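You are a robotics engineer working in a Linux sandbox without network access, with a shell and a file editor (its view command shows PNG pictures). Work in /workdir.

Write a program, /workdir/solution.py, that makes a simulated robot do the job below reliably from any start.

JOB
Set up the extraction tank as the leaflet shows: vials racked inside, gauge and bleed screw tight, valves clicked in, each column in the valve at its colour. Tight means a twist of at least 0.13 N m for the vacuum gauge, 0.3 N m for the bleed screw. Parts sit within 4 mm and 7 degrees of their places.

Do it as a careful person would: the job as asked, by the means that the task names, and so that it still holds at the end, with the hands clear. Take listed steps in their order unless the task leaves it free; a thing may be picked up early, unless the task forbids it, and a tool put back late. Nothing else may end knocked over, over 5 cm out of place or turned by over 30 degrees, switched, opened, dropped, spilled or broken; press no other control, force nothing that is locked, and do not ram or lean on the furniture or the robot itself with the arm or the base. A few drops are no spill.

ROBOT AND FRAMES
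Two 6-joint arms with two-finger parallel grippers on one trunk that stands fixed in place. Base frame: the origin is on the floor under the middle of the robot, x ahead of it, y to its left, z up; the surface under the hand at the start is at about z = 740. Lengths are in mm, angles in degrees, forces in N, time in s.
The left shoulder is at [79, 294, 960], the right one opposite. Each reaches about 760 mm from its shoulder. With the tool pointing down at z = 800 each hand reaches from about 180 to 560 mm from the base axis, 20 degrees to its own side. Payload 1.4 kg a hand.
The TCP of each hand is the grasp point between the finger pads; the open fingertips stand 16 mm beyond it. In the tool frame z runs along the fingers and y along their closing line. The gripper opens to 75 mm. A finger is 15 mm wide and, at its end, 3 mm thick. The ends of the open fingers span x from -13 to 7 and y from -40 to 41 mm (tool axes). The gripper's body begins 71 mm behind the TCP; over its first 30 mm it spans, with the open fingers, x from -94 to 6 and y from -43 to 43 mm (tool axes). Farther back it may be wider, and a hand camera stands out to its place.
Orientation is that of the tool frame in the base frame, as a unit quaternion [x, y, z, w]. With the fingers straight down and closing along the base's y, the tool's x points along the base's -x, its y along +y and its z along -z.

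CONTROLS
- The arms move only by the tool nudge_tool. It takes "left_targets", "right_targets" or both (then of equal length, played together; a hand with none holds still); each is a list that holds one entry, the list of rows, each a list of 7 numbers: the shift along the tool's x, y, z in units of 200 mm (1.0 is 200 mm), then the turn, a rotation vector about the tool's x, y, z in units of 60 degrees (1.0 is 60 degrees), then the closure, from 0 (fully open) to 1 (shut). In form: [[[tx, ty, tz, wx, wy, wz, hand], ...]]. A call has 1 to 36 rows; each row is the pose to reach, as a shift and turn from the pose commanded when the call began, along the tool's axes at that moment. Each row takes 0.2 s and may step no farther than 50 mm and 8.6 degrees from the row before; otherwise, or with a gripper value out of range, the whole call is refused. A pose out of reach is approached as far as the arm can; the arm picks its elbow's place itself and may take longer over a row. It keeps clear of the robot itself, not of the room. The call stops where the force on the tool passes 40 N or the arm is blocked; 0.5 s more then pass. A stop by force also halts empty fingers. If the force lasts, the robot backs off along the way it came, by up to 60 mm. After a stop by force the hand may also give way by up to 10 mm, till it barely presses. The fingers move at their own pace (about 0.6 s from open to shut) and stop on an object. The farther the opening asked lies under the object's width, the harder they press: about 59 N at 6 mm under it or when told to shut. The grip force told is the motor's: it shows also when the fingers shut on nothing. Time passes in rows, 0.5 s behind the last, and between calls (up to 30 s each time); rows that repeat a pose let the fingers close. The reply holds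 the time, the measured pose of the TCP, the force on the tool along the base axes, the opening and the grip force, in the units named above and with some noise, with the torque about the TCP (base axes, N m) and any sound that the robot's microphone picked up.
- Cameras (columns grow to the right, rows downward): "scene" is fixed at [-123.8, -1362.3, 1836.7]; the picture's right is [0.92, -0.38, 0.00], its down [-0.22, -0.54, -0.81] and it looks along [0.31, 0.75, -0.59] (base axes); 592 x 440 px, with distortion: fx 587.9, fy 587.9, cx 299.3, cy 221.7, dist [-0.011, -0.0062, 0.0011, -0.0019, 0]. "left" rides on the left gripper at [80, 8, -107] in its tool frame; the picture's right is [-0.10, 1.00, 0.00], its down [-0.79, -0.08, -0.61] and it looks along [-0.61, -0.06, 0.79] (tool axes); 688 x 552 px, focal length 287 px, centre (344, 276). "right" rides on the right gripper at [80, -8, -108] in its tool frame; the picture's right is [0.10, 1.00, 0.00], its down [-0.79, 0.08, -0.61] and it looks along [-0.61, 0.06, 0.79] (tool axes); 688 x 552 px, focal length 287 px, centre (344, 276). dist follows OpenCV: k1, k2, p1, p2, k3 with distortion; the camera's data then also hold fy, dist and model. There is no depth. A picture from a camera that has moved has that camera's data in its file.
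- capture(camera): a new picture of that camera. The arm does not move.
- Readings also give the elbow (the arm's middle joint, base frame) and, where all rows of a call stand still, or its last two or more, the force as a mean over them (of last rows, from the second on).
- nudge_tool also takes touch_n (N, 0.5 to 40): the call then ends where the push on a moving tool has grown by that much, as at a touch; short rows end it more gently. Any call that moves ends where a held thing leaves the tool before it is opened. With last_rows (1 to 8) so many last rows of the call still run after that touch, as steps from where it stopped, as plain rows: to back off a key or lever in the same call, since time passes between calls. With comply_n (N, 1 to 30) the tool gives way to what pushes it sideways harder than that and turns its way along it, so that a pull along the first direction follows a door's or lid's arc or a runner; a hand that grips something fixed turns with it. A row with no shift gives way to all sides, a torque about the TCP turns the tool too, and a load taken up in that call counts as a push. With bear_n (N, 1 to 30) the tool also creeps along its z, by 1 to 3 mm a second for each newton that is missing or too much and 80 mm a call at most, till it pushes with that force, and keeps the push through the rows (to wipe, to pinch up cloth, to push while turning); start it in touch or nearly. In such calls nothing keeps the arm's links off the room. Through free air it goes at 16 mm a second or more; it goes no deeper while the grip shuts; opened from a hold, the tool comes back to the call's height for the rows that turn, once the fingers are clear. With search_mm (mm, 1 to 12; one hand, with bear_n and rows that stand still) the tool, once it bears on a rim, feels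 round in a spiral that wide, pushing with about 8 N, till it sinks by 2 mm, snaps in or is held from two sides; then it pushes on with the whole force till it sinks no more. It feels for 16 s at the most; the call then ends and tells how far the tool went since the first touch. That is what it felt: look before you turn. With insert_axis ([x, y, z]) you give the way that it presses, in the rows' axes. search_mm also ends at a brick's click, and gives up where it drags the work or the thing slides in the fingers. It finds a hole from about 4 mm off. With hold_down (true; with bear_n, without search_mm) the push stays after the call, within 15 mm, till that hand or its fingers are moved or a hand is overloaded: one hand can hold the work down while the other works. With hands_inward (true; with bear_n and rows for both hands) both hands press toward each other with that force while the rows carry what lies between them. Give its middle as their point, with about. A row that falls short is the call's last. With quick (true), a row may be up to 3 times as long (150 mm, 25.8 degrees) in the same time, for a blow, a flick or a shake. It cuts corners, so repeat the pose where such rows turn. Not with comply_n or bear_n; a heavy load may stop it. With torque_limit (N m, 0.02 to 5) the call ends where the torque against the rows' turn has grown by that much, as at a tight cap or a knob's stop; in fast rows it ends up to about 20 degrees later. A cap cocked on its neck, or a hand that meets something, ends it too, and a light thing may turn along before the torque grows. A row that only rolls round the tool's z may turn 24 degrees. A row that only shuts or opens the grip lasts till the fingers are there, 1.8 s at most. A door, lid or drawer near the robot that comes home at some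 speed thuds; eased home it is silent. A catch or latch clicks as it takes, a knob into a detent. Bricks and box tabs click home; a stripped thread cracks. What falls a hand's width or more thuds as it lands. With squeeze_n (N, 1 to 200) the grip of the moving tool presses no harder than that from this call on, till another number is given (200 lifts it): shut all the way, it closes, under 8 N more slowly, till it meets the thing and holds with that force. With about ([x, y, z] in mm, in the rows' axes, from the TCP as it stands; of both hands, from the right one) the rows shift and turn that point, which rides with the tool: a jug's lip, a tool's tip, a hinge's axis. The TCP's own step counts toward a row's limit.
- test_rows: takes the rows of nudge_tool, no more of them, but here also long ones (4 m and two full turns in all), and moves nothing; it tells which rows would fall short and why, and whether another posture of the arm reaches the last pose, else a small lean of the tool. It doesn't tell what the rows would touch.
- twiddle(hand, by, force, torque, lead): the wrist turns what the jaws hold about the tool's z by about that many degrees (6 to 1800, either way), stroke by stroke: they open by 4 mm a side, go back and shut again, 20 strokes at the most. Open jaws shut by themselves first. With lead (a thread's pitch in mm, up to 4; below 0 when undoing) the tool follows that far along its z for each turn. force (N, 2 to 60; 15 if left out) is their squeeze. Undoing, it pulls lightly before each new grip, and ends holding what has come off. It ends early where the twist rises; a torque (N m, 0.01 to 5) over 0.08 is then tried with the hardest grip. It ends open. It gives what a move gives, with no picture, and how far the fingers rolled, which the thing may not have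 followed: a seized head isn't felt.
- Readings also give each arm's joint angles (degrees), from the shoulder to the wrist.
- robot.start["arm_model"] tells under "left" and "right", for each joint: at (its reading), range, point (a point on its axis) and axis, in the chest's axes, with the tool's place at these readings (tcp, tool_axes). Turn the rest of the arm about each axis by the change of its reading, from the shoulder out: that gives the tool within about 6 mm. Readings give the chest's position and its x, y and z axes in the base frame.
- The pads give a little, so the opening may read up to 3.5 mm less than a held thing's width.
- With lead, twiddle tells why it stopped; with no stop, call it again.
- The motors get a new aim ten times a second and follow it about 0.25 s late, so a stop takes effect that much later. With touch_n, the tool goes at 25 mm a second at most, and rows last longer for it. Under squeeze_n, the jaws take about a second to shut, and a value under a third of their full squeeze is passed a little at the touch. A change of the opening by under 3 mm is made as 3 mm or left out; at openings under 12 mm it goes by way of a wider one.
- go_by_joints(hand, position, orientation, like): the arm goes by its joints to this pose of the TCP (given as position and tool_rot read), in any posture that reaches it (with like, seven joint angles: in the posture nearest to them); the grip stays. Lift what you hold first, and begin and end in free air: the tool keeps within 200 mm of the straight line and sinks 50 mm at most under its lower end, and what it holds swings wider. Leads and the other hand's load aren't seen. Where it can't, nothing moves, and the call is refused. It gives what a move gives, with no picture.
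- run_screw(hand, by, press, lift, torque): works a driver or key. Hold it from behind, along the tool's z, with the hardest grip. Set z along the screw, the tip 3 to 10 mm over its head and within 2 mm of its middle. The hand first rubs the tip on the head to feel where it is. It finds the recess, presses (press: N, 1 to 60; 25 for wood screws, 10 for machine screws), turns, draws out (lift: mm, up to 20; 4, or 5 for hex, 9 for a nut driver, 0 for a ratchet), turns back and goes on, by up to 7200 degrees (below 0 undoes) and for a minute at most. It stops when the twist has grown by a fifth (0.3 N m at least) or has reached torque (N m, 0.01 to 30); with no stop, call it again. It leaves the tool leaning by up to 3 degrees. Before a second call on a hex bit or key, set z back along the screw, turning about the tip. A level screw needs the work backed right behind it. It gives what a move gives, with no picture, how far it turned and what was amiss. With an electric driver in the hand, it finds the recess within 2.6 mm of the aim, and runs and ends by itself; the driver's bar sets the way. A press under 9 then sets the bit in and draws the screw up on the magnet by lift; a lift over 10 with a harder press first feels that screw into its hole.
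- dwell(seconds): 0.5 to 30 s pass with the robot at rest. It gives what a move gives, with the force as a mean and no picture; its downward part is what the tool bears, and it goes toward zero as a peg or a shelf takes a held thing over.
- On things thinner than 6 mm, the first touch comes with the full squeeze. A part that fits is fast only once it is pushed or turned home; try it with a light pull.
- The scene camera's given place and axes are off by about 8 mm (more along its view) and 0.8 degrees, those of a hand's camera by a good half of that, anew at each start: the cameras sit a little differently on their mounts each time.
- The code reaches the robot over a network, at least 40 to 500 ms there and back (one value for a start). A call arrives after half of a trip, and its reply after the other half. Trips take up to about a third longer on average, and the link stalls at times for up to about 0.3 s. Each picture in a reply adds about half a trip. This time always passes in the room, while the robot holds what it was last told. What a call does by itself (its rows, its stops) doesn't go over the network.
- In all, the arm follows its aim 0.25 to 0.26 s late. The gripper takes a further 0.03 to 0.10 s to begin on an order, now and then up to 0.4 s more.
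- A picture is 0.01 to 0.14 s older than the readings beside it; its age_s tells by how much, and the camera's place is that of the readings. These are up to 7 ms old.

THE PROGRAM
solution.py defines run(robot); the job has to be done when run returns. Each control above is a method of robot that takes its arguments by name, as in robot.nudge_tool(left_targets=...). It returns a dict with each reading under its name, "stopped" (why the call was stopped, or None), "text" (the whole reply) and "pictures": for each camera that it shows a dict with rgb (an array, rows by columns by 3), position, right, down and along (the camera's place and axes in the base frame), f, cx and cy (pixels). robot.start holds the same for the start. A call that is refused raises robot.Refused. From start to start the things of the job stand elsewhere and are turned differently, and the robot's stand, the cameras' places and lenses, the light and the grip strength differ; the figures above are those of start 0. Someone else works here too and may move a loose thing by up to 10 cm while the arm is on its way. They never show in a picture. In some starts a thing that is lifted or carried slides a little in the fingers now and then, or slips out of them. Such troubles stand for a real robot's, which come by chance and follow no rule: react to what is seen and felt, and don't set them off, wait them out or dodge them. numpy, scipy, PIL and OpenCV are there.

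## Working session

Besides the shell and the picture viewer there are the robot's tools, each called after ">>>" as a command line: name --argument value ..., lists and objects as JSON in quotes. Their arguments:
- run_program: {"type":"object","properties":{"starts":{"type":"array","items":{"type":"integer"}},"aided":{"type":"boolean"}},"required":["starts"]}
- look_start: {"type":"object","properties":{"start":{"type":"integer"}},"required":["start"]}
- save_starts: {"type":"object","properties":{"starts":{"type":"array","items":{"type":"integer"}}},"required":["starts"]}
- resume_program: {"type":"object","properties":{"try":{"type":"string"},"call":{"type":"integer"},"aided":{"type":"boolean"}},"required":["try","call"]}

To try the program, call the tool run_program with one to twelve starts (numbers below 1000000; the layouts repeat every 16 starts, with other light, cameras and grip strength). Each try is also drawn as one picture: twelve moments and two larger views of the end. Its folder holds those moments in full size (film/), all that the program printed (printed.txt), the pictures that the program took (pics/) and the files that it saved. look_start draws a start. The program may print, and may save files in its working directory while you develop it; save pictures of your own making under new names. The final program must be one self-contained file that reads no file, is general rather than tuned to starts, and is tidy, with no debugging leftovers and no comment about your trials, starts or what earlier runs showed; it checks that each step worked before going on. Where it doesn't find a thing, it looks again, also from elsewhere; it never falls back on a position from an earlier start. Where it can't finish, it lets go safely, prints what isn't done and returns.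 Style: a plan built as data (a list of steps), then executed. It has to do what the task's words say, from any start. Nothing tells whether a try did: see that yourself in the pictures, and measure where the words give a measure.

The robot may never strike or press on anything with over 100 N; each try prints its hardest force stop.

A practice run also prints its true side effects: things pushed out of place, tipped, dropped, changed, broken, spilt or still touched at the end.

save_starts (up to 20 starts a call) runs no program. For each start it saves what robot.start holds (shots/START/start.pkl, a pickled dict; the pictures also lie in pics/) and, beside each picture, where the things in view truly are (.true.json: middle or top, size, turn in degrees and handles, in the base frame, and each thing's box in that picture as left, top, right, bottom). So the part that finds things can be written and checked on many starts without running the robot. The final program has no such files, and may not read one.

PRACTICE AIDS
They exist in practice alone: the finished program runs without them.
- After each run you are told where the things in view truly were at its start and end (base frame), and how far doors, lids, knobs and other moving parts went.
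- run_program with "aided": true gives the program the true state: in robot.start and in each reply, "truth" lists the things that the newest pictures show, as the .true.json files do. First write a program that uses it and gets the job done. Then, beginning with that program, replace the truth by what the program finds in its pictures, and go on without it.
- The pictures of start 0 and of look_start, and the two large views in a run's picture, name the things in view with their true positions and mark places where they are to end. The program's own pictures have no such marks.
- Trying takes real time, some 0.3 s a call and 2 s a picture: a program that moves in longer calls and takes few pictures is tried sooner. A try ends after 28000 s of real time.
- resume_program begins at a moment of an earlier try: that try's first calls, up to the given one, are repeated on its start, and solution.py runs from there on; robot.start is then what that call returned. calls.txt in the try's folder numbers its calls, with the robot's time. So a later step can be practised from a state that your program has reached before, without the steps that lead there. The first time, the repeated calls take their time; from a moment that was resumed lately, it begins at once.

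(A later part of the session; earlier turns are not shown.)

```bash
cd /workdir && cat src/h_hands.py
```

```text
# ---------------------------------------------------------------- picking and placing

SQUEEZE = {"vial": 30, **dict.fromkeys(COLOURS, 30)}
FULL_SQUEEZE = 200


def nowhere(places):
    return np.zeros(len(places), bool)


def downward(newtons):
    return np.array([0, 0, -newtons, 0, 0, 0.0])


def offset_from(thing, seat):
    """How far a thing is beside and above its seat, and by how many degrees it leans or is turned."""
    T = inverse(seat_frame(seat)) @ thing.pose()
    degrees = gap(T, np.eye(4))[1] if thing.kind in LONG_GRIPS else np.degrees(np.arccos(np.clip(T[2, 2], -1, 1)))
    return norm(T[:2, 3]), T[2, 3], degrees


def is_seated(thing, seat):
    if thing.lost or thing.parent is not seat.host:
        return False
    beside, above, degrees = offset_from(thing, seat)
    return seat.host is None or beside < 4 and -4.5 < above < seat.slack + 1 and degrees < 7


class Hands:
    """Takes hold of things and puts them down, looking before and after."""

    def __init__(self, body, belief, arms, eyes):
        self.body, self.belief, self.arms, self.eyes = body, belief, arms, eyes

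    def hover(self, hand, T, rise, opening=None):
        """Goes over a frame, drawn in toward the shoulder as far as the reach demands."""
        inward = unit((hand.chain.points[0] - T[:3, 3]) * [1, 1, 0])
        for back in range(0, 80, 4):
            q = hand.solve(shifted(T, rise * UP + back * inward))
            if q is not None:
                return self.arms.travel(hand, q, opening)
        raise Trouble("the %s hand can't reach that far" % hand.name)

    def rise(self, hand, mm):
        """Lifts a hand straight up, as far as it gets."""
        start = hand.pose()
        path = [hand.solve(shifted(start, z * UP)) for z in np.linspace(0, mm, int(mm / 9) + 2)[1:]]
        path = [q for q in path if q is not None]
        return not path or self.arms.follow(hand, path)

    def relax(self, hand):
        self.arms.follow(hand, [hand.q] * 2, slop=0)

    def confirm(self, hand, thing):
        """Looks whether a thing is where it is believed to be, and finds it if it isn't."""
        before = thing.middle()
        if self.eyes.look(hand).get(thing, 1) > 0.45:
            return norm(thing.middle() - before) < 7
        back = hand.q
        self.eyes.relocate(thing, hand)
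        if norm(thing.middle() - before) > 4:
            return False
        self.arms.park(self.belief.other(hand))
        self.arms.travel(hand, back)
        return True

    def stance(self, hand, thing, grip, seat=None, near=None):
        """The best way to stand at a thing or at its seat; a little tighter than planned will do."""
        T, rise = (thing.pose(), lift_of(thing)) if seat is None else (seat_frame(seat), seat.depth + HOVER)
        room = Room(self.belief, hand, [thing], alone=True)
        for tight, higher in ((0, rise), (-2.5, rise - 8)):
            stance = Stances(room, thing, alike(thing, T), higher, seat is None, tight).best(grip, near)
            if stance.frame is not None:
                return stance
        raise Trouble("there is no room for the hand at the %s" % thing.name)

    def straddle(self, hand, thing, grip):
        """Brings the open fingers round a thing; gives their stance, or None if it has been moved."""
        self.arms.park(self.belief.other(hand))
        stance = self.stance(hand, thing, grip)
        over = apply(thing.pose(), thing.shape.extremes)[:, 2].max() + 14 - stance.frame[2, 3] + 16
        self.hover(hand, stance.frame, over + 16, stance.opening)
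        if not self.confirm(hand, thing):
            return None
        stance = self.stance(hand, thing, grip, near=hand.q)
        if gap(hand.pose(), stance.frame)[1] > 20:
            self.hover(hand, stance.frame, over + 16)
        hand.drive.closure = 1 - stance.opening / FULL_OPENING
        above, side = shifted(stance.frame, (over - 6) * UP), stance.frame[:3, 1]
        slack = (stance.opening - grip.width) / 2
        for attempt in range(4):
            self.arms.follow(hand, self.arms.straight(hand, above))
            if abs((hand.pose() - above)[:3, 3] @ side) < 0.3 * slack + 0.3 * attempt and gap(hand.pose(), above)[0] < 6:
                break
            self.rise(hand, 14)
        for attempt in range(5):
            self.arms.follow(hand, self.arms.straight(hand, stance.frame, 8), slop=6)
            error = (hand.pose() - stance.frame)[:3, 3]
            if (abs(error @ side) < 0.4 * slack + 1 + 0.5 * attempt and abs(error @ cross(UP, side)) < 2.2 + 0.6 * attempt
                    and -3.5 - 0.5 * attempt < error[2] < 2 + 0.5 * attempt):
                return stance
            self.arms.follow(hand, self.arms.straight(hand, above))
        raise Trouble("the fingers don't get round the %s" % thing.name)

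    def grasp(self, hand, thing, grip):
        """Takes hold of a thing; False if it has been moved."""
        stance = self.straddle(hand, thing, grip)
        if stance is None:
            return False
        self.arms.open(hand, 0, squeeze_n=SQUEEZE.get(thing.kind, FULL_SQUEEZE))
        if not grip.width - 5 < hand.opening < grip.width + 5.5:
            self.let_go(hand, stance.opening, 50)
            self.eyes.relocate(thing, hand)
            raise Trouble("the fingers have missed the %s" % thing.name)
        # The pads centre the thing and turn it square to them.
        nominal = inverse(grip.frame)
        seen = min((inverse(hand.pose()) @ T for T in alike(thing, thing.pose())), key=lambda T: gap(T, nominal)[1])
        pinch = apply(grip.frame, PADS)
        local = twisted(nominal, np.r_[(apply(seen, pinch) - PADS) * [1, 0, 1], turn_of(seen[:3, :3] @ nominal[:3, :3].T) * [0, 1, 0]],
                        np.array(PADS, float))
        hand.source = Seat(None, thing.pose(), 8)
        self.belief.put(thing, hand.pose() @ local, grip_doubt(0.8, 2) + spread(0.2, 0.5), hand, apply(hand.pose(), PADS))
        hand.held, hand.gripped = thing, hand.opening
        return True

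    def holds(self, hand):
        return hand.held is not None and hand.opening > 0.65 * hand.gripped

    def check_hold(self, hand):
        if not self.holds(hand):
            raise Trouble("the %s has slipped out" % hand.held.name)

    def pick(self, hand, thing, grip):
        lift = lift_of(thing)
        if not self.grasp(hand, thing, grip):
            return False
        thing.sunk_to = 0.0
        self.rise(hand, lift + 8)
        self.check_hold(hand)
        self.eyes.look(hand)
        return True

    def let_go(self, hand, opening, rise):
        """Eases off, opens and lifts the hand."""
        self.relax(hand)
        self.arms.open(hand, opening)
        self.rise(hand, rise)

    def release(self, hand, seat, opening):
        thing, T = hand.held, hand.held.pose()
        if seat.host and thing.kind in ROUND_GRIPS:
            T = shifted(seat_frame(seat), max(offset_from(thing, seat)[1], 0) * UP)
        self.belief.put(thing, T, seated_doubt(thing, 1.5), seat.host)
        thing.sunk_to = seat_frame(seat)[2, 3] + seat.depth if seat.host else 0.0
        hand.held = None
        self.let_go(hand, opening, apply(T, thing.shape.extremes)[:, 2].max() + 36 - hand.pose()[2, 3])

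    def carry(self, hand, seat):
        """Brings what a hand holds over a seat; gives the thing's frame to be within it, and the opening to let go with."""
        thing = hand.held
        for _ in range(3):
            stance = self.stance(hand, thing, Grip(inverse(thing.local), hand.opening, 0), seat)
            final = inverse(seat_frame(seat)) @ stance.frame @ thing.local
            rim = -np.inf if seat.host is None else apply(seat.host.root().pose(), seat.host.root().shape.extremes)[:, 2].max()
            self.hover(hand, stance.frame, max(seat.depth, rim - seat_frame(seat)[2, 3] - 3) + HOVER)
            self.check_hold(hand)
            if seat.host is None or self.confirm(hand, seat.host):
                return final, stance.opening
        raise Trouble("the %s doesn't stay in its place" % seat.host.name)

    def aim_at(self, hand, seat, final, height):
        """The tool's frame at which what it holds is at a height over its seat."""
        return shifted(seat_frame(seat) @ final @ inverse(hand.held.local), height * UP)

    def height(self, hand, seat):
        return offset_from(hand.held, seat)[1]

    def astray(self, hand, seat):
        """How far the foot of a held thing is from being over its seat."""
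        thing = hand.held
        feet = np.outer([-1, 1], [thing.shape.half[0] * (thing.kind in LONG_GRIPS), 0, 0])
        return np.linalg.norm(apply(inverse(seat_frame(seat)) @ thing.pose(), feet)[:, :2] - feet[:, :2], axis=1).max()

    def lower(self, hand, mm):
        """Goes straight down from where the hand is; the soft joints give way to what it meets."""
        self.arms.follow(hand, self.arms.straight(hand, shifted(hand.pose(), -mm * UP), 4), slop=0)
        self.check_hold(hand)

    def press(self, hand, seat):
        """Bears down on a held thing, ever harder, till it snaps in or is seen to stand on the rim; then eases off."""
        snaps, last = self.body.snaps, 0.0
        for newtons in seat.pushes:
            ramp = np.r_[np.linspace(last, newtons, int((newtons - last) / 3) + 2)[1:], newtons]
            going = self.arms.follow(hand, [hand.q] * len(ramp), [downward(force) for force in ramp], slop=0)
            last = newtons if going else 0.0
            if not going or self.body.snaps > snaps or self.height(hand, seat) > seat.depth - 0.5:
                break
        ramp = np.linspace(last, 0, int(last / 6) + 2)[1:]
        self.arms.follow(hand, [hand.q] * len(ramp), [downward(force) for force in ramp], slop=0)
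        self.check_hold(hand)

    def peck(self, hand, seat, final):
        """Lines a held thing up just over its seat's mouth and tries to bring it home."""
        snaps = self.body.snaps
        for attempt in range(5):
            mouth = self.aim_at(hand, seat, final, seat.depth + 4)
            high = shifted(mouth, 9 * UP)
            self.arms.follow(hand, self.arms.straight(hand, high) + self.arms.straight(hand, mouth, 4, high))
            if self.astray(hand, seat) < 0.7 + 0.2 * attempt:
                break
        self.lower(hand, self.height(hand, seat) - max(seat.depth - 12, -2))
        if seat.depth > 15 and self.height(hand, seat) < seat.depth - 5:
            self.arms.follow(hand, self.arms.straight(hand, self.aim_at(hand, seat, final, 9), 8), slop=0)
            self.lower(hand, self.height(hand, seat) + 3)
        if self.body.snaps == snaps and (self.height(hand, seat) > 1 or max(seat.pushes) > 5):
            self.press(hand, seat)
        return self.body.snaps > snaps or -5 < self.height(hand, seat) < seat.slack

    def insert(self, hand, seat):
        """Puts what a hand holds into a seat and keeps hold of it; gives the opening to let go with."""
        final, opening = self.carry(hand, seat)
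        if seat.host is None:
            self.arms.follow(hand, self.arms.straight(hand, self.aim_at(hand, seat, final, 6), 6))
            self.lower(hand, apply(hand.held.pose(), hand.held.shape.extremes)[:, 2].min() - BENCH + 3)
            return opening
        for _ in range(7):
            if self.peck(hand, seat, final):
                return opening
            self.rise(hand, seat.depth + HOVER - self.height(hand, seat))
            self.check_hold(hand)
            if not self.confirm(hand, seat.host):
                final, opening = self.carry(hand, seat)
        raise Trouble("the %s doesn't go into the %s" % (hand.held.name, seat.host.name))

    def recover(self):
        """Brings the belief and the hands in order after a step has gone wrong."""
        for hand in self.belief.hands.values():
            if hand.held is not None:
                self.relax(hand)
            if self.holds(hand):
                self.set_down(hand)
            elif hand.held is not None:
                thing, hand.held = hand.held, None
                thing.local, thing.parent, thing.lost = thing.pose(), None, True
                self.rise(hand, 30)

    def set_down(self, hand):
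        """Puts what a hand holds in the handiest free place."""
        thing, stop = hand.held, hand.source
        self.rise(hand, 30)
        self.eyes.look(hand)
        if thing.kind in ROUND_GRIPS:
            planner, grip = Planner(self.belief, thing), Grip(inverse(thing.local), hand.opening, 0)
            side, best = list(self.belief.hands.values()).index(hand), np.inf
            for extra, seat in planner.stops(nowhere):
                stances = planner.at(seat)[side]
                if extra + stances.bound(grip) < best and extra + stances.best(grip).cost < best:
                    best, stop = extra + stances.best(grip).cost, seat
        self.release(hand, stop, self.insert(hand, stop))
        self.confirm(hand, thing)

    def find(self, thing):
        """Looks for a thing that is lost."""
        if thing.lost:
            y = 0 if thing.local is None else thing.middle()[1]
            hand = self.belief.hands["left" if y >= 0 else "right"]
            (self.eyes.comb if thing.local is None else self.eyes.relocate)(thing, hand)

    def bring(self, thing, seat, keep_off=nowhere, aside=False):
        """Brings a thing to a seat, by way of a stop if need be; with aside, only to a stop."""
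        for _ in range(8):
            self.find(thing)
            hand, grip, first = Planner(self.belief, thing).plan(seat, keep_off, aside)
            try:
                if self.pick(hand, thing, grip):
                    self.release(hand, first, self.insert(hand, first))
                    if self.confirm(hand, thing) and (aside or first is seat) and is_seated(thing, first):
                        return
            except Trouble as trouble:
                print("Trying again, since %s." % trouble)
                thing.failed.append((hand.name, id(grip)))
                self.recover()
        raise Trouble("the %s couldn't be brought to its place" % thing.name)

    # ------------------------------------------------------------ screwing

    def swing(self, hand, centre, degrees, newtons=0.0, slop=np.inf):
        """Turns a hand about the upright through a point; gives the twist in N m that holds it back at the end."""
        start = hand.swung
        angles = np.linspace(0, degrees, int(abs(degrees) / 7) + 2)
        frames = [twisted(start, np.r_[0, 0, 0, np.radians(angle) * UP], centre) for angle in angles]
        path = [hand.solve(T) for T in frames]
        if any(q is None for q in path):
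            raise Trouble("the %s hand can't turn that far" % hand.name)
        hand.swung = frames[-1]
        self.arms.follow(hand, path[1:], [downward(newtons)] * len(path), slop=slop)
        rates = (path[-1] - path[-2]) / abs(np.radians(angles[1]))
        return float(SPRINGS * rates @ (path[-1] - hand.q))

    def sweep(self, hand, thing, T, opening):
        """The widest range of turns about an upright thing that a hand has from a frame, as its two ends in degrees."""
        room, ends = Room(self.belief, hand, [thing], alone=True), [0, 0]
        for k, step in enumerate((-5, 5)):
            while abs(ends[k]) < 240:
                q = hand.solve(twisted(T, np.r_[0, 0, 0, np.radians(ends[k] + step) * UP], thing.middle()))
                if q is None or hand.leeway(q) < 5 or room.passage(q, opening) < 1:
                    break
                ends[k] += step
        return ends

    def twister(self, thing):
        """The hand and the grip for turning an upright thing; at a pitch of 15 degrees the wrist stays right over it."""
        options = []
        for stances, grip in product(Planner(self.belief, thing).source, grips(thing.kind)):
            pitch = np.degrees(np.arctan2(grip.frame[0, 2], -grip.frame[2, 2]))
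            if -1 < pitch < 46 and stances.best(grip).frame is not None:
                low, high = self.sweep(stances.hand, thing, *stances.best(grip)[1:])
                if high - low > 30:
                    options.append((grip.cost + abs(pitch - 15) / 10 - (high - low) / 50, stances.hand, grip))
        if not options:
            raise Trouble("no hand can turn the %s" % thing.name)
        return min(options, key=lambda option: option[0])[1:]

    def tighten(self, thing, torque):
        """Screws a thing down stroke by stroke. The squeeze is so light that the pads slip soon after the torque is reached."""
        hand, grip = self.twister(thing)
        stance = self.straddle(hand, thing, grip)
        if stance is None:
            raise Trouble("the %s doesn't stay in its place" % thing.name)
        low, high = self.sweep(hand, thing, stance.frame, stance.opening)
        hand.swung, centre, angle = stance.frame, thing.middle(), 0
        squeeze = 1000 * torque / grip.width
        try:
            for _ in range(16):
                self.swing(hand, centre, high - angle)
                self.arms.open(hand, 0, squeeze_n=squeeze)
                if abs(hand.opening - grip.width) > 4:
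                    raise Trouble("the fingers have missed the %s" % thing.name)
                twists = []
                for part in np.diff(np.linspace(high, low, int((high - low) / 40) + 2)):
                    twists.append(self.swing(hand, centre, part, slop=0))
                angle = low
                if min(twists[-2:]) > 0.5 * torque:
                    return
                self.arms.open(hand, stance.opening)
            raise Trouble("the %s doesn't get tight" % thing.name)
        finally:
            self.let_go(hand, stance.opening, 45)

    # ------------------------------------------------------------ the bench and the tank

    def feels_bench(self, hand, x, y):
        """Whether the shut fingers meet the bench at a place."""
        self.arms.park(self.belief.other(hand))
        room = Room(self.belief, hand)
        for yaw in (0, -45, 45, -90, 90):
            T = tool([x, y, BENCH], yaw * hand.side, 5) @ frame([0, 0, -16])
            postures = [hand.solve(shifted(T, z * UP)) for z in (20, 70)]
            if all(q is not None and room.passage(q, 0) > 6 for q in postures) and hand.solve(shifted(T, -15 * UP)) is not None:
                self.arms.travel(hand, postures[1], 0)
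                self.arms.follow(hand, self.arms.straight(hand, shifted(T, 10 * UP)))
                self.arms.follow(hand, self.arms.straight(hand, shifted(T, -14 * UP), 4), slop=0)
                met = hand.pose()[2, 3] > T[2, 3] - 6
                self.rise(hand, 70)
                return met
        return False

    def wall_grip(self, hand, T, pitch):
        """The tool's frame that pinches the end wall on a hand's side, for a frame of the tank."""
        left = T[:3, 0] * np.sign(T[1, 0])
        return tool(T[:3, 3] + hand.side * 126.5 * left + 83 * UP, heading(left) - 90, pitch) @ frame([8, 0, -7])

    def draw(self, tank, goal):
        """Slides the tank over the bench with both hands."""
        hands, pitches = list(self.belief.hands.values()), {}
        for hand in hands:
            for pitch in range(15, 70, 5):
                postures = [hand.solve(shifted(self.wall_grip(hand, T, pitch), z * UP)) for T in (tank.pose(), goal) for z in (0, 45)]
                if all(q is not None and hand.leeway(q) > 5 for q in postures):
                    pitches.setdefault(hand, pitch)
            if hand not in pitches:
                raise Trouble("the tank is out of reach")
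        for hand in hands:
            self.arms.park(hand)
        for hand in hands:
            self.hover(hand, self.wall_grip(hand, tank.pose(), pitches[hand]), 45, 26)
            if not self.confirm(hand, tank):
                return
        for hand in hands:
            for z in (26, 0):
                self.arms.follow(hand, self.arms.straight(hand, shifted(self.wall_grip(hand, tank.pose(), pitches[hand]), z * UP), 8))
        for hand in hands:
            self.arms.open(hand, 0, squeeze_n=FULL_SQUEEZE)
        pull = 7.0
        for _ in range(4 * all(2 < hand.opening < 11 for hand in hands)):
            start, before = tank.pose(), [hand.pose() for hand in hands]
            if norm((goal - start)[:2, 3]) < 5:
                break
            shares = np.linspace(0, 1, int(gap(start, goal)[0] / 5) + 3)[1:]
            paths = {hand.name: [hand.solve(blend(start, goal, s) @ inverse(start) @ T) for s in shares] for hand, T in zip(hands, before)}
            if any(q is None for path in paths.values() for q in path):
                break
            wrench = np.r_[pull * unit((goal - start)[:3, 3]), 0, 0, 0]
            self.body.follow(paths, {name: [wrench] * len(shares) for name in paths}, slop=0)
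            self.arms.sync()
            (a, b), (c, d) = [apply(T, PADS) for T in before], [apply(hand.pose(), PADS) for hand in hands]
            moved = np.r_[(c + d - a - b) / 2 * [1, 1, 0], angle_about(UP, b - a, d - c) * UP]
            tank.local = twisted(tank.local, moved, (a + b) / 2)
            self.belief.loosen(tank, resting_doubt(tank, 2.5), tank.middle())
            pull += 1.5
        self.body.follow({hand.name: [hand.q] * 2 for hand in hands}, slop=0)
        for hand in hands:
            self.arms.open(hand, 26)
        for hand in hands:
            self.rise(hand, 45)
        for hand in hands:
            self.confirm(hand, tank)
```

```bash
cd /workdir && cat src/i_job.py dev/head.py dev/dry.py dev/exp10.py dev/build.sh
```

```text
# ---------------------------------------------------------------- the job

class Job:
    """The steps of the leaflet."""

    def __init__(self, robot):
        self.body = Body(robot)
        self.belief = Belief(self.body, robot.start["pictures"])
        self.arms = Arms(self.body, self.belief)
        self.eyes = Eyes(self.body, self.belief, self.arms)
        self.hands = Hands(self.body, self.belief, self.arms, self.eyes)
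        self.parts = self.eyes.parts
        self.tank, self.rack, self.lid = (self.parts[kind][0] for kind in ("tank", "rack", "lid"))

    def survey(self):
        self.eyes.survey()
        for thing in (self.tank, self.rack):
            self.hands.find(thing)

    def feel_edge(self, wanted, y):
        """Feels how far toward a wanted x the bench goes on in front of the parts."""
        area, hand = self.belief.area, self.belief.hands["left" if y > 0 else "right"]
        for x in np.arange(max(wanted, area[0, 0] - 80), area[0, 0] - 12, 16):
            if self.hands.feels_bench(hand, x, y):
                area[0, 0] = x
                return

    def berth(self, thing, wanted, sliding):
        """The frame nearest to a wanted x that a long thing can take, and the small parts that are in its way."""
        start, others = thing.pose(), [other for other in self.belief.known() if other.parent is None and other is not thing]
        outline = Shape(brick(thing.shape.half[0], thing.shape.half[1], (-10, 200), "black"))
        clouds = [apply(other.pose(), other.shape.cloud) for other in others]
        small = np.array([other.shape.radius < 60 for other in others])
        R = spin(90 * np.sign(start[1, 0]))
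        best = start[0, 3] - 8, start, []
        for aside in range(-40, 41, 5):
            for x in np.arange(max(wanted, self.belief.area[0, 0] + 0.55 * thing.shape.half[1]), best[0], 3):
                goal = frame([x, start[1, 3] + aside, start[2, 3]], R)
                way = [inverse(blend(start, goal, s)) for s in (np.linspace(0.3, 1, 4) if sliding else [1])]
                touched = np.array([min(outline.distance(apply(T, cloud)).min() for T in way) for cloud in clouds]) < 6 + 2 * sliding
                if not (touched & ~small).any():
                    cost = x + 0.15 * abs(aside) + 15 * touched.sum()
                    if cost < best[0]:
                        best = cost, goal, [other for other, hit in zip(others, touched) if hit]
                    break
        return best[1:]

    def lane(self, places):
        return np.abs(places[:, 1] - self.tank.middle()[1]) < 200

    def draw_tank(self, wanted):
        """Makes room in front of the tank and slides it toward the robot."""
        if self.tank.pose()[0, 3] < wanted + 10:
            return
        row = sorted((thing for thing in (self.rack, self.lid) if thing.parent is None), key=lambda thing: thing.middle()[0])
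        row.append(self.tank)
        gaps = [a.shape.half[1] + b.shape.half[1] + 10 for a, b in zip(row, row[1:])]
        self.feel_edge(wanted - sum(gaps) - 0.55 * row[0].shape.half[1], row[0].middle()[1])
        for k, thing in enumerate(row):
            for _ in range(3):
                goal, in_the_way = self.berth(thing, wanted - sum(gaps[k:]), thing is self.tank)
                if thing.pose()[0, 3] - goal[0, 3] < 10:
                    break
                for other in in_the_way:
                    self.hands.bring(other, self.port(0), self.lane, aside=True)
                if thing is self.tank:
                    self.hands.draw(thing, goal)
                else:
                    self.hands.bring(thing, Seat(None, goal, 8))

    def in_tank(self, thing, height, depth, slack):
        flipped = thing.pose()[:3, 0] @ self.tank.pose()[:3, 0] < 0
        return Seat(self.tank, frame([0, 0, height], spin(180 * flipped)), depth, slack)

    def from_left(self, k):
        """The number of the port that is the kth from the robot's left."""
        return k if self.lid.pose()[1, 0] < 0 else len(SLOTS) - 1 - k

    def port(self, k):
        return Seat(self.lid, frame([SLOTS[self.from_left(k)], 0, 15.6]), 10, 2.5, (10, 18, 26, 34))

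    def set_rack(self):
        self.hands.bring(self.rack, self.in_tank(self.rack, 14.2, 79, 4))

    def bring_one(self, kind, seat):
        """Brings the handiest of several like things to a seat."""
        free = [thing for thing in self.parts[kind] if thing.parent not in (self.rack, self.lid)]
        thing = min(free, key=lambda thing: np.inf if thing.lost else thing.middle()[0] + 300 * (thing.pose()[2, 2] < 0.9))
        self.hands.bring(thing, seat)

    def rack_vial(self, k):
        self.bring_one("vial", Seat(self.rack, frame([SLOTS[k], 0, 5]), 46.7, 3))

    def set_lid(self):
        self.hands.bring(self.lid, self.in_tank(self.lid, 87.7, 6, 3))

    def screw_on(self, kind, x, torque):
        thing = self.parts[kind][0]
        self.hands.bring(thing, Seat(self.lid, frame([x, 0, 26]), 11, 9, (3,)))
        self.hands.tighten(thing, torque)

    def click_valve(self, k):
        self.bring_one("valve", self.port(k))

    def set_column(self, k):
        k = self.from_left(k)
        self.hands.bring(self.parts[COLOURS[k]][0], Seat(self.lid, frame([SLOTS[k], 0, 38.6]), 9, 4.5, (4, 8)))


PLAN = [
    ("survey",),
    ("draw_tank", 470),
    ("set_rack",),
    ("draw_tank", 400),
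    *[("rack_vial", k) for k in range(5)],
    ("set_lid",),
    ("screw_on", "gauge", -STUD, 0.25),
    ("screw_on", "screw", STUD, 0.45),
    *[("click_valve", k) for k in range(5)],
    *[("set_column", k) for k in range(5)],
]

# ======== development only
import pickle, time, sys, traceback, re
np.set_printoptions(precision=1,suppress=True,linewidth=190)
LOG=open('log.txt','w'); REC=[None]; LOOKS=[]; TRUTH=[]; STATES=[]
def say(*a): print('%4d %5.0f'%(len(REC[0].calls),REC[0].clock) if REC[0] else '',*a,file=LOG,flush=True)
class Recorder:
    """keeps every call and reply, so that a run can be replayed offline"""
    def __init__(s,robot): s.r=robot; s.start=robot.start; s.Refused=robot.Refused; s.calls=[]; s.npic=0; s.clock=0; REC[0]=s
    def __getattr__(s,name):
        def call(**k):
            try: r=getattr(s.r,name)(**k)
            except s.r.Refused as e: s.calls.append((name,k,str(e))); say('REFUSED',name,e); raise
            small=r
            if r.get('pictures'): small={**r,'pictures':{n:{**p,'rgb':cv2.imencode('.png',np.asarray(p['rgb']))[1]} for n,p in r['pictures'].items()}}
            s.calls.append((name,k,small)); s.npic+=name=='capture'; s.clock=r.get('clock',s.clock)
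            if r.get('truth'): TRUTH[:]=r['truth']
            if name not in('capture','test_rows'):
                t=' | '.join(l for l in r['text'].split('\n') if l.strip() and not l.startswith('stops so') and ('reach' in l or not re.match(r'(clock|left|right|chest)[ _:]',l)))
                if t or r['stopped']: say('     <%s>'%name,r['stopped'] or '',t[:400])
            return r
        return call
    def save(s):
        pickle.dump((dict(s.start),s.calls),open('calls.pkl','wb')); pickle.dump(LOOKS,open('looks.pkl','wb')); pickle.dump(STATES,open('states.pkl','wb'))
def dump(belief):
    return dict(things=[(t.kind,None if t.local is None else t.pose(),t.sunk_to,t.lost) for t in belief.things if t.shape],area=belief.area,
                hands={n:(h.errors,h.camera.local) for n,h in belief.hands.items()})
def state(job):
    B=job.belief; idx=lambda t:None if t is None else t.name if isinstance(t,Hand) else B.things.index(t)
    return dict(call=len(REC[0].calls),things=[(t.kind,t.local,idx(t.parent),t.lost,t.sunk_to) for t in B.things],area=B.area,cov=B.cov.astype(np.float32),
                hands={n:dict(errors=h.errors,grey=h.grey,held=idx(h.held),gripped=h.gripped,drive={k:np.copy(v) for k,v in vars(h.drive).items() if k not in('chain','name')}) for n,h in B.hands.items()})
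def restore(job,S):
    B=job.belief; get=lambda i:None if i is None else B.hands[i] if isinstance(i,str) else B.things[i]
    for t,(k,local,parent,lost,sunk) in zip(B.things,S['things']): t.local,t.parent,t.lost,t.sunk_to=local,get(parent),lost,sunk
    B.area,B.cov=S['area'],S['cov'].astype(float)
    for n,h in B.hands.items():
        d=S['hands'][n]; h.errors,h.grey,h.held,h.gripped=d['errors'],d['grey'],get(d['held']),d['gripped']
        for k,v in d['drive'].items(): setattr(h.drive,k,v if v.ndim else v.item())
        h.q,h.opening=h.drive.q,h.drive.opening
def true(name):
    return [(t['centre'],t['yaw'],t['tilt']) for t in TRUTH if name in t['name']]
def which(robot):
    S={0:-123.8,1:343.5,2:180.3,3:-171.7,4:141.2,5:171.1,6:-85.6,7:166.2,8:221.7,9:230.7,10:51.,11:19.2,12:-40.2,13:57.6,14:71.9,15:260.1}
    return min(S,key=lambda k:abs(S[k]-robot.start['pictures']['scene']['position'][0]))
def trace(cls,name,after=None,before=None):
    if not hasattr(cls,name): return
    f=getattr(cls,name)
    def g(self,*a,**k):
        b=before(self,*a,**k) if before else None
        r=f(self,*a,**k)
        if after:
            t=after(self,r,b,*a,**k)
            if t: say(*t)
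        return r
    setattr(cls,name,g)
def rel(t,seat):
    T=inverse(seat_frame(seat))@t.pose(); return T[:3,3], 'lean %.1f'%offset_from(t,seat)[2]
def posed(T): return '(%d %d %d y%.0f p%.0f)'%(*T[:3,3],heading(T[:3,1])-90,np.degrees(np.arctan2(T[:3,2]@cross(T[:3,1],UP),-T[2,2])))
def alpha(g): return np.degrees(np.arctan2(g.frame[0,2],-g.frame[2,2]))
def _look(s,r,b,hand,*a,**k):
    LOOKS.append(dict(call=len(REC[0].calls),eye=hand.camera.pose(),things=[(t.kind,t.pose(),r.get(t)) for t in s.belief.known()]))
    o=['  look',hand.name[0],' '.join('%s%.2f'%(t.kind[:3],v) for t,v in r.items() if v<.6 or t is hand.held)]
    if hand.held and b is not None: o+=['shift',apply(hand.held.local,[0,0,0])-b[:3,3],'%.1fdeg'%gap(hand.held.local,b)[1]]
    return o
trace(Eyes,'look',_look,lambda s,hand,*a,**k:hand.held and hand.held.local)
trace(Eyes,'relocate',lambda s,r,b,t,h,*a,**k:['  RELOCATED',t.kind,b,'->',t.middle(),'axis',t.pose()[:3,2]],lambda s,t,h,*a,**k:(say('  relocate',t.kind),None if t.local is None else t.middle())[1])
trace(Planner,'plan',lambda s,r,b,seat,*a,**k:[' plan',s.thing.kind,s.thing.middle(),'axis',s.thing.pose()[:3,2],r[0].name,'a%.0f w%.0f'%(alpha(r[1]),r[1].width),apply(r[1].frame,PADS),'cost %.1f'%getattr(s,'cost',0),'' if r[2] is seat else 'STOP %s'%seat_frame(r[2])[:3,3],'%.1fs'%(time.process_time()-b)],lambda *a,**k:time.process_time())
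trace(Hands,'straddle',lambda s,r,b,h,t,g,*a,**k:['  straddle',posed(r.frame),'err',(h.pose()-r.frame)[:3,3],'open %.0f'%r.opening] if r else ['  MOVED',t.kind])
trace(Hands,'grasp',lambda s,r,b,h,t,g,*a,**k:r and ['  grasp %.1f/%.1f %.0fN'%(h.opening,g.width,h.drive.grip_force)])
trace(Hands,'carry',lambda s,r,b,h,seat,*a,**k:['  carry',posed(h.pose()),'open %.1f'%h.opening,*rel(h.held,seat)])
SEAT=[None]
trace(Hands,'carry',None,lambda s,h,seat:SEAT.__setitem__(0,seat))
def off(h):
    T=seat_frame(SEAT[0]); return h.held.pose()[:3,3]-T[:3,3]
trace(Hands,'lower',lambda s,r,b,h,g,*a,**k:['   lower',b,'->',off(h),'F',h.drive.force],lambda s,h,g,*a,**k:off(h))
trace(Arms,'follow',lambda s,r,b,h,p,w=None,**k:w and h.held and ['    push %.0f'%-w[-1][2],off(h),'F',h.drive.force,'lean %.1f'%offset_from(h.held,SEAT[0])[2]])
trace(Hands,'swing',lambda s,r,b,h,c,d,*a,**k:['   swing %.0f: %.2f'%(d,r),'ft %.2f'%h.drive.torque[2],'err',(h.pose()-h.swung)[:3,3],'o %.1f %.0fN'%(h.opening,h.drive.grip_force)])
trace(Hands,'feels_bench',lambda s,r,b,h,x,y:['  bench at %.0f'%x,r])
for _n in('peck','feel'): trace(Hands,_n,lambda s,r,b,h,seat,*a,_n=_n,**k:['  '+_n,r,*rel(h.held,seat)])
trace(Hands,'bring',lambda s,r,b,t,seat,*a,**k:[' brought',t.kind,*rel(t,seat)])
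trace(Hands,'draw',lambda s,r,b,t,g,*a,**k:[' drawn',b,'->',t.pose()[:3,3],'goal',g[:3,3],'yaw %.1f'%heading(t.pose()[:3,0])],lambda s,t,*a,**k:t.pose()[:3,3])
def execute(robot,plan):
    robot=Recorder(robot); job=Job(robot); failed=0
    try:
        for step in plan:
            say('STEP',step); STATES.append((step,state(job)))
            try: getattr(job,step[0])(*step[1:])
            except Trouble as e:
                STATES.append((('failed',),state(job))); say('FAILED',e); print('FAILED',step,e); failed+=1
                if step[0] in('survey','set_rack','set_lid') or failed>3: break
                job.hands.recover()
            if step[0]=='survey': pickle.dump(dump(job.belief),open('survey.pkl','wb')); say('lost',[t.kind for t in job.belief.things if t.lost])
            robot.save()
        for t in job.belief.known():
            if t.parent is not None: say('final',t.kind,t.local[:3,3],t.local[:3,2]*57)
    except Exception: say(traceback.format_exc()); print(traceback.format_exc()[-300:])
    finally: robot.save(); print('clock %.0f pics %d cpu %.0f'%(robot.clock,robot.npic,time.process_time()))
_print=print
def print(*a,**k):
    if 'file' not in k: say('PRINT',*a)
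    _print(*a,**k)
"""dry run of the plan on a saved world: ideal arms, no pictures"""
import sys,pickle,glob,os
src=''.join(open(f).read() for f in sorted(glob.glob('/workdir/src/*.py')))
open('/tmp/all.py','w').write(src); os.chdir('/tmp'); exec(compile(src,'/tmp/all.py','exec'))
WIDTH=[0]
def follow(self,paths,wrenches=None,slop=0,**o):
    for n,p in paths.items():
        d=self.drives[n]; d.q=d.aim=d.motors=np.array(p[-1]); d.opening=WIDTH[0] if d.closure>=1 else 75*(1-d.closure)
        assert d.q.shape==(6,)
    return True
Body.follow=follow
Body.send=lambda s,aims,**o:follow(s,aims)
Body.take=lambda s,r:r
Eyes.look=lambda s,h,*a,**k:{}
_g=Hands.grasp
def grasp(s,h,t,g,*a,**k): WIDTH[0]=g.width; return _g(s,h,t,g,*a,**k)
Hands.grasp=grasp
_d=Hands.draw
def draw(s,*a,**k): WIDTH[0]=7; return _d(s,*a,**k)
Hands.draw=draw
_t=Hands.tighten
def tighten(s,t,tq):
    WIDTH[0]=grips(t.kind)[0].width; sw=Hands.swing; Hands.swing=lambda *a,**k:sw(*a,**k)+1
    try: _t(s,t,tq)
    finally: Hands.swing=sw
Hands.tighten=tighten
_f=Hands.feels_bench
def feels(s,h,x,y):
    rise=Hands.rise; Hands.rise=lambda *a:(rise(*a),OK.append(1)); OK=[]
    try: _f(s,h,x,y)
    finally: Hands.rise=rise
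    return bool(OK) and x>EDGE[0]
Hands.feels_bench=feels; EDGE=[0]
def survey(self):
    B=self.belief; W=pickle.load(open(f'/workdir/dev/world{S}.pkl','rb'))
    for t,(k,T,sunk,lost) in zip(B.things[2:],W['things']):
        if not lost: B.put(t,T,spread(1,1)); t.sunk_to=sunk
    for n,(e,c) in W['hands'].items(): B.hands[n].errors=e
    B.area=W['area']; EDGE[0]=self.parts['tank'][0].local[0,3]-335
Eyes.survey=survey
exec(compile(open('/workdir/dev/head.py').read(),'/workdir/dev/head.py','exec'))
class Fake:
    Refused=KeyError
    def __init__(s,st): s.start=st
    def __getattr__(s,n): return lambda **k:dict(text='',stopped=None)
for S in map(int,sys.argv[1:]):
    LOG=open(f'/tmp/dry{S}.txt','w'); _print('==',S,flush=True); execute(Fake(pickle.load(open(f'/workdir/shots/{S}/start.pkl','rb'))),PLAN)
def probe_twist(self,kind,squeezes):
    H=self.hands; thing=self.parts[kind][0]
    hand, grip = H.twister(thing); stance = H.straddle(hand, thing, grip)
    low, high = H.sweep(hand, thing, stance.frame, stance.opening)
    hand.swung, centre, angle = stance.frame, thing.middle(), 0
    for sq in squeezes:
        H.swing(hand, centre, high - angle); say('  PROBE squeeze',sq)
        H.arms.open(hand, 0, squeeze_n=sq)
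        lo=max(low,high-90)
        for part in np.diff(np.linspace(high, lo, 7)): H.swing(hand, centre, part, slop=0)
        angle=lo; H.arms.open(hand, stance.opening)
    H.let_go(hand, stance.opening, 45); H.eyes.look(hand); say('  PROBE end',thing.local[:3,3])
Job.probe_twist=probe_twist
def hard_column(self,k):
    k = self.from_left(k)
    self.hands.bring(self.parts[COLOURS[k]][0], Seat(self.lid, frame([SLOTS[k], 0, 38.6]), 9, 4.5, (4, 8, 14, 22)))
Job.hard_column=hard_column
def last_look(self):
    h=self.belief.hands['left']; self.eyes.circle(h,self.lid.middle()+30*UP); self.arms.park(h)
Job.last_look=last_look
def run(robot):
    S=which(robot); plan=[]
    for step in PLAN:
        if step[0]=='set_column' and S in (14,15,6): step=('hard_column',step[1])
        plan.append(step)
        if step[0]=='screw_on' and S in (0,1,4):
            plan.append(('probe_twist',step[1],[3,5,7,10,14,20,28,40,59] if S!=4 else [3,5,7,10,14,20]))
    execute(robot,plan+[('last_look',)])
#!/bin/bash
cd /workdir; cat src/*.py "$@" > solution.py; python -c "import ast;ast.parse(open('solution.py').read())"; wc -l solution.py
```

```bash
cd /workdir && ls runs | tr '\n' ' ' | cut -c1-900; echo; grep -h "heard" runs/01[01]_start*/log.txt | sed 's/^ *[0-9]* *[0-9]* *//' | sort | uniq -c | sort -rn | head -12; grep -h "final \(screw\|gauge\|valve\|red\|lid\|rack\)" runs/01[01]_start*/log.txt | sed 's/^ *[0-9]* *[0-9]* *//' | sort | awk '{k=$2; c[k]++; if (c[k]<=6) print}'; grep -h "RELOCATED" runs/010_start*/log.txt | cut -c1-130 | head -40
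```

```text
002_start0 003_start0 003_start10 003_start2 003_start4 004_start0 004_start10 004_start2 004_start3 005_start0 005_start13 005_start3 005_start6 006_start0 006_start1 006_start10 006_start11 006_start2 006_start3 006_start4 006_start5 006_start6 006_start7 006_start8 006_start9 007_start0 007_start2 007_start6 007_start8 008_start0 008_start1 008_start13 008_start14 008_start15 008_start4 008_start6 008_start9 009_start0 009_start13 009_start14 009_start2 009_start3 009_start4 009_start8 010_start0 010_start1 010_start10 010_start11 010_start12 010_start13 010_start14 010_start15 010_start4 010_start5 010_start6 010_start7 011_start0 011_start1 011_start13 011_start2 011_start3 011_start4 

     14 <nudge_tool>  heard: snap
      4 <nudge_tool>  heard: thud | stops so far: 6
      3 <nudge_tool> stopped in row 4 (right hand): the arm was blocked; the commanded pose is now the measured one heard: snap | stops so far: 1 | stopped in row 4 (right hand): the arm was blocked; the commanded pose is now the measured one
      3 <nudge_tool>  heard: snap | stops so far: 5
      3 <nudge_tool>  heard: snap | stops so far: 2
      2 <nudge_tool> stopped in row 4 (left hand): the arm was blocked; the commanded pose is now the measured one heard: snap | stops so far: 1 | stopped in row 4 (left hand): the arm was blocked; the commanded pose is now the measured one
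      2 <nudge_tool>  heard: thud, thud, thud, thud
      2 <nudge_tool>  heard: thud
      2 <nudge_tool>  heard: snap | stops so far: 4
      2 <nudge_tool>  heard: snap | stops so far: 1
      1 <nudge_tool> stopped in row 4 (right hand): the force on the tool passed its limit at 40 N (the readings are from after the stop); the commanded pose is now the measured one heard: snap | stops so far: 1, the hardest at 40 N | stopped in row 4 (right hand): the force on the tool passed its limit at 40 N (the readings are from after the stop); the commanded pose is now the measured one
      1 <nudge_tool> stopped in row 4 (left hand): the arm was blocked; the commanded pose is now the measured one heard: snap | stops so far: 6 | stopped in row 4 (left hand): the arm was blocked; the commanded pose is now the measured one
final gauge [-111.3    1.6   25. ] [ 0.6  0.4 57. ]
final gauge [-111.6    1.    25.4] [ 0.2  0.3 57. ]
final gauge [-111.9    1.    28.8] [ 0.3  0.2 57. ]
final gauge [-112.4    0.6   30. ] [ 0.2 -0.3 57. ]
final gauge [-112.8    1.2   29.1] [ 0.4 -0.2 57. ]
final gauge [-114.    -0.1   25.5] [-0.5  2.7 56.9]
final lid [ 3.5 -0.6 91.4] [-1.3  0.1 57. ]
final lid [ 9.4 -9.8 94.6] [ 0.  0. 57.]
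final lid [-0.3 -0.1 88.8] [-0.   0.4 57. ]
final lid [-0.5  0.2 88.5] [ 0.1  0.3 57. ]
final lid [-1.3 -0.6 88.3] [-0.1  0.6 57. ]
final lid [-1.4 -0.1 88.5] [-0.  0. 57.]
final rack [ 0.4 -0.1 13.6] [ 0.1  0.1 57. ]
final rack [ 0.7 -2.1 11.4] [ 0.1  0.4 57. ]
final rack [ 1.3  0.8 13.4] [-0.2  0.2 57. ]
final rack [ 1.5 -0.9 13.6] [-0.2  0.2 57. ]
final rack [ 2.3 -0.7 13.2] [-0.2  0.  57. ]
final rack [-1.2  0.5 12.3] [ 0.2 -0.2 57. ]
final red [-68.2   0.9  38.9] [-0.3  0.9 57. ]
final red [-68.8   0.2  38. ] [ 0.4  0.2 57. ]
final screw [111.4  -0.1  26.7] [ 0.  -1.4 57. ]
final screw [112.2   7.1  27.6] [ 0.1  0.1 57. ]
final screw [113.1  -0.   24.9] [-1.1 -0.3 57. ]
final screw [113.6   7.   33.2] [-2.8 -1.3 56.9]
final screw [113.6  -0.   24.7] [-1.1  0.  57. ]
final screw [116.6   2.9  31.7] [-0.8  0.4 57. ]
final valve [ 1.3 -2.6 15.5] [-3.7  5.3 56.6]
final valve [-0.2  0.1 15.8] [-0.3  0.4 57. ]
final valve [-0.2  0.4 16. ] [-0.6 -0.7 57. ]
final valve [-3.1  7.4 14. ] [ 1.9  0.9 57. ]
final valve [-32.2   0.9  15.2] [-0.1 -0.2 57. ]
final valve [-33.1  -2.3  15.3] [-3.6  4.8 56.7]
 694  1169   RELOCATED valve [ 400.7 -161.   864.1] -> [ 316.1 -119.   745.9] axis [-0.6 -0.8  0. ]
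 439   886   RELOCATED lid [403.8 -90.1 848.3] -> [403.7 -89.4 848.2] axis [0. 0. 1.]
 578  1180   RELOCATED valve [ 402.6 -123.7  861.9] -> [ 505.4 -145.9  747.2] axis [-0.  1.  0.]
 658  1317   RELOCATED lid [398.9 -90.9 853.9] -> [402.6 -90.5 848.3] axis [0. 0. 1.]
 677  1358   RELOCATED lid [399.9 -91.5 848.4] -> [403.6 -88.9 848.2] axis [0. 0. 1.]
 715  1437   RELOCATED lid [403.2 -88.8 848.3] -> [390.5 -92.5 854.3] axis [0. 0. 1.]
 897  1736   RELOCATED lid [373.1 -94.8 854.7] -> [ 281.5 -154.   758.8] axis [0. 0. 1.]
 986  1944   RELOCATED red [264.4 -88.  815.4] -> [ 723.8 -137.7  751.2] axis [-1.  -0.2  0.1]
1021  2015   RELOCATED red [ 723.8 -137.7  751.2] -> [ 743.6 -142.3  751.5] axis [-1.  -0.2  0.1]
1087  2197   RELOCATED yellow [ 272.8 -121.4  816.1] -> [ 313.1 -315.7  747.9] axis [-0.2  1.   0.1]
1118  2304   RELOCATED yellow [ 313.2 -315.6  747.9] -> [ 277.6 -380.3  748.2] axis [-0.4 -0.9 -0. ]
1211  2593   RELOCATED yellow [ 277.6 -380.3  748.2] -> [ 292.5 -319.8  761.6] axis [-0.4 -0.8  0.5]
1353  3016   RELOCATED green [635.9 201.2 772.9] -> [606.  151.5 745.5] axis [-0.8 -0.5  0. ]
1577  3438   RELOCATED purple [468.2 284.4 745.3] -> [462.3 274.8 746. ] axis [-0.3  0.9  0. ]
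 669  1349   RELOCATED valve [302.1 -54.7 745.3] -> [380.6  -4.2 747.1] axis [-0.   1.  -0.1]
 441   814   RELOCATED valve [313.5 213.6 745.5] -> [330.4 230.  745.3] axis [-0.7 -0.7  0.1]
 602   988   RELOCATED valve [ 398.2 -240.8  868.6] -> [ 367.3 -136.6  748.1] axis [-1. -0.  0.]
 626  1082   RELOCATED red [365.4  90.8 780. ] -> [364.2  93.3 780.4] axis [ 0. -0.  1.]
 664  1156   RELOCATED red [364.2  93.4 780.4] -> [ 602.4 -234.5  753.9] axis [ 0.9  0.5 -0.1]
 730  1335   RELOCATED red [ 602.4 -234.5  753.9] -> [365.5  56.8 763.8] axis [ 0.1 -1.   0. ]
 753  1422   RELOCATED red [365.4  56.9 763.6] -> [365.8  57.1 762.9] axis [ 0.1 -1.   0. ]
 793  1513   RELOCATED red [365.7  57.2 763.1] -> [369.9  58.2 762.7] axis [ 0. -1.  0.]
 823  1588   RELOCATED yellow [195.9 140.5 774.7] -> [273.7 137.6 764.2] axis [-0.3 -0.8  0.6]
 832  1622   RELOCATED yellow [273.7 137.5 764.3] -> [275.4 137.3 764.3] axis [-0.4 -0.8  0.5]
 864  1702   RELOCATED yellow [275.5 137.2 764.3] -> [288.4 198.5 754. ] axis [ 0.1  0.9 -0.4]
 917  1870   RELOCATED yellow [293.3 201.1 754. ] -> [309.9 228.6 748.4] axis [-0.1 -0.9  0.3]
 926  1899   RELOCATED yellow [309.9 228.7 748.5] -> [304.2 227.7 751.3] axis [-0.  -1.   0.3]
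 118   247   RELOCATED rack [ 308.1 -180.4  804.3] -> [ 305.  -184.6  774.5] axis [0. 0. 1.]
 194   363   RELOCATED tank [ 470.9 -178.5  787.5] -> [ 535.9 -196.8  787.4] axis [0. 0. 1.]
 218   404   RELOCATED rack [ 308.1 -184.1  810.3] -> [ 298.2 -188.3  774.8] axis [-0.  0.  1.]
 715  1333   RELOCATED lid [ 402.7 -192.1  849.3] -> [ 403.2 -197.   851.9] axis [0. 0. 1.]
 815  1489   RELOCATED yellow [365.5 171.4 775. ] -> [403.5 149.8 746.8] axis [ 0.9 -0.5  0. ]
 652  1185   RELOCATED valve [ 425.7 -114.7  877.8] -> [ 413.9 -206.7  747. ] axis [-0.  -1.   0.1]
 661  1259   RELOCATED lid [ 407.3 -231.5  849.5] -> [ 407.3 -231.5  849.9] axis [-0.  0.  1.]
 696  1327   RELOCATED lid [ 407.  -231.5  850.1] -> [ 408.3 -232.3  849.9] axis [-0.  0.  1.]
 776  1499   RELOCATED valve [387.5 -64.8 745.5] -> [401.2 -56.3 745.8] axis [-1. -0.  0.]
 100   218   RELOCATED tank [ 502.4 -182.4  787.6] -> [ 502.2 -182.4  787.7] axis [-0.  0.  1.]
 407   735   RELOCATED vial [ 643.7 -265.1  777.9] -> [ 644.2 -265.2  777.5] axis [0. 0. 1.]
 523   890   RELOCATED tray [ 547.4 -263.4  751.9] -> [ 547.2 -263.2  752.2] axis [-0.  0.  1.]
 641  1080   RELOCATED screw [ 419.7 -172.1  875.2] -> [ 433.8 -167.9  869.6] axis [-0.  0.  1.]
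```

```bash
cd /workdir && cat dev/exp11.py | head -80; cat dev/refit.py | head -40
```

```text
def sample_reach(self):
    R=self.body.robot; rnd=np.random.default_rng(1); out=[]
    for h in self.belief.hands.values(): self.arms.park(h)
    for n in range(520):
        h=self.belief.hands['left' if n%2 else 'right']; d=h.drive
        while True:
            T=tool([rnd.uniform(170,480),h.side*rnd.uniform(-260,420),rnd.choice([rnd.uniform(745,800),rnd.uniform(800,960)])],rnd.uniform(-180,180),rnd.uniform(-45,92))
            q=d.chain.solve(T)
            if q is not None and h.leeway(q)>0: break
        aims=[d.aim+(q-d.aim)*(k+1)/36 for k in range(36)]; o=inverse(d.chain.forward(d.aim)[0])
        try: t=R.test_rows(**{h.name+'_targets':[[d.row(o,a) for a in aims]]})['text']
        except R.Refused as e: t='REFUSED '+str(e)
        out.append((h.name,d.aim.copy(),q,t,self.belief.other(h).drive.aim.copy()))
    pickle.dump(out,open('reach.pkl','wb'))
Job.sample_reach=sample_reach
def block_test(self):
    h=self.belief.hands['right']; H=self.hands; self.arms.park(self.belief.other(h))
    for reach,pitch,step,per in((350,15,3,20),(420,15,3,20),(480,15,3,20),(480,15,3,3),(480,15,1.2,36),(480,15,6,20),(420,0,3,20),(450,45,3,20),(450,45,1.2,36),(450,45,3,3)):
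        room=Room(self.belief,h)
        for b in sorted(range(-40,60,3),key=abs):
            T=tool(h.chain.points[0]*[1,1,0]+spin(b)@[reach,0,0]+BENCH*UP,b,pitch)@frame([0,0,-16]); qs=[h.solve(shifted(T,z*UP)) for z in(18,70)]
            if all(q is not None and room.passage(q,0)>8 for q in qs) and h.solve(shifted(T,-8*UP)) is not None: break
        else: say('no spot',reach,pitch); continue
        self.arms.travel(h,qs[1],0); self.arms.follow(h,self.arms.straight(h,shifted(T,8*UP))); self.arms.follow(h,self.arms.straight(h,shifted(T,-6*UP),4),slop=0)
        q0=h.q.copy(); ramp=np.arange(step,38,step); say('BLOCK',reach,pitch,step,per)
        for a in range(0,len(ramp),per):
            part=ramp[a:a+per]; ok=self.arms.follow(h,[q0]*len(part),[downward(f) for f in part],slop=0)
            say('   upto',part[-1],ok,'F',h.drive.force,'off %.0f mm %.0f deg'%gap(h.chain.forward(h.drive.aim)[0],h.drive.told),np.degrees(h.q-q0))
            if not ok: break
        else: self.arms.follow(h,[q0]*10,[downward(f) for f in np.linspace(ramp[-1],0,10)],slop=0)
        H.rise(h,70)
Job.block_test=block_test
def tell(self,hand,thing,tag):
    self.eyes.look(hand); say('  TELL',tag,'belief',(inverse(self.lid.pose())@thing.pose())[:3,3],'true',true(thing.kind),true('lid'))
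def strokes(self,thing,n,squeeze,newtons,span=200):
    H=self.hands; hand, grip = H.twister(thing); stance = H.straddle(hand, thing, grip)
    low, high = H.sweep(hand, thing, stance.frame, stance.opening); low=max(low,high-span)
    hand.swung, centre, angle = stance.frame, thing.middle(), 0
    for k in range(n):
        H.swing(hand, centre, high - angle); say('  PROBE squeeze',squeeze,'press',newtons,'span',high-low)
        H.arms.open(hand, 0, squeeze_n=squeeze); top=0
        for part in np.diff(np.linspace(high, low, 6)):
            top=max(top,H.swing(hand, centre, part, newtons, slop=0)); say('      lag',np.degrees(hand.drive.aim-hand.q),'q',np.degrees(hand.q))
        angle=low; H.relax(hand); H.arms.open(hand, stance.opening); tell(self,hand,thing,'stroke %d'%k)
        if top>.75: break
    H.let_go(hand, stance.opening, 45); tell(self,hand,thing,'end')
def screw_test(self,kind,pushes,offsets,runs):
    H=self.hands; thing=self.parts[kind][0]; x=STUD if kind=='screw' else -STUD
    for dx,dy in offsets:
        seat=Seat(self.lid, frame([x+dx, dy, 26]), 11, 12, pushes); say('OFFSET',dx,dy)
        if thing.parent is self.lid: thing.local=frame(thing.local[:3,3]); thing.sunk_to=self.lid.pose()[2,3]+37
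        hand,grip,_=Planner(self.belief,thing).plan(seat,nowhere)
        if not H.pick(hand,thing,grip): continue
        opening=H.insert(hand,seat); tell(self,hand,thing,'held'); H.release(hand,seat,opening); tell(self,hand,thing,'released')
    for r in runs: strokes(self,thing,*r)
Job.screw_test=screw_test
def run(robot):
    S=which(robot); pre=[('survey',),('set_lid',)]
    Z=[(0,0)]
    execute(robot,{0:[('sample_reach',)],1:[('survey',),('block_test',)],
      13:pre+[('screw_test','screw',(3,),Z,[(12,30,5)]),('screw_test','gauge',(3,),Z,[(8,20,3)])],
      4:pre+[('screw_test','screw',(3,10,20),Z,[(12,59,10)]),('screw_test','gauge',(3,),Z,[(8,59,5)])],
      3:pre+[('screw_test','screw',(3,),[(0,0),(1.2,0),(-1.2,0),(0,1.2),(0,-1.2),(0,0)],[(10,59,2)])],
      2:pre+[('screw_test','screw',(3,),[(0,0)]*4,[(3,15,0),(8,59,5)])]}[S])
"""refit one kind in the stored looks of a run"""
from rep import *
def looks(run,a,b):
    start,calls=pickle.load(open(f'/workdir/runs/{run}/calls.pkl','rb')); L=pickle.load(open(f'/workdir/runs/{run}/looks.pkl','rb'))
    W=pickle.load(open(f'/workdir/runs/{run}/survey.pkl','rb')); body,B,arms,eyes=setup(FakeRobot(start))
    for n,(e,c) in W['hands'].items(): B.hands[n].errors=e; B.hands[n].camera.local=c
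    L={l['call']:l for l in L}
    for k,(n,kw,r) in enumerate(calls[:b]):
        if isinstance(r,str) or n=='test_rows': continue
        if n!='capture': body.take(r); continue
        if k+1 in L and k>=a:
            l=L[k+1]; h=B.hands[kw['camera']]; B.advance(body.readings()); h.camera.local=inverse(h.pose())@l['eye']
            for t in B.things[2:]: t.lost=True
            for kind,T,_ in l['things']:
                t=next(t for t in eyes.parts[kind] if t.lost); B.put(t,T,spread(1,1))
            yield k+1,B,eyes,View(B,h,full(r)['pictures'][h.name],body.readings())
if __name__=='__main__':
  for s in (0,7,12,5):
    log=open(f'/workdir/runs/010_start{s}/log.txt').read().split('\n'); a,b=[int(l.split()[0]) for l in log if "'rack_vial', 0" in l or "STEP ('set_lid" in l][:2]; o=[]
    for k,B,eyes,v in looks(f'010_start{s}',a,b):
        t=eyes.parts['rack'][0]; f=Fit(v,t,t.pose(),spread(2,.8),B.scene(t))
        if f.amount>25: o.append('%.2f/%d(%.1f %.1f %.1f)'%(f.support,f.amount,*f.moved[:3]))
    print(s,*o[:14])
```

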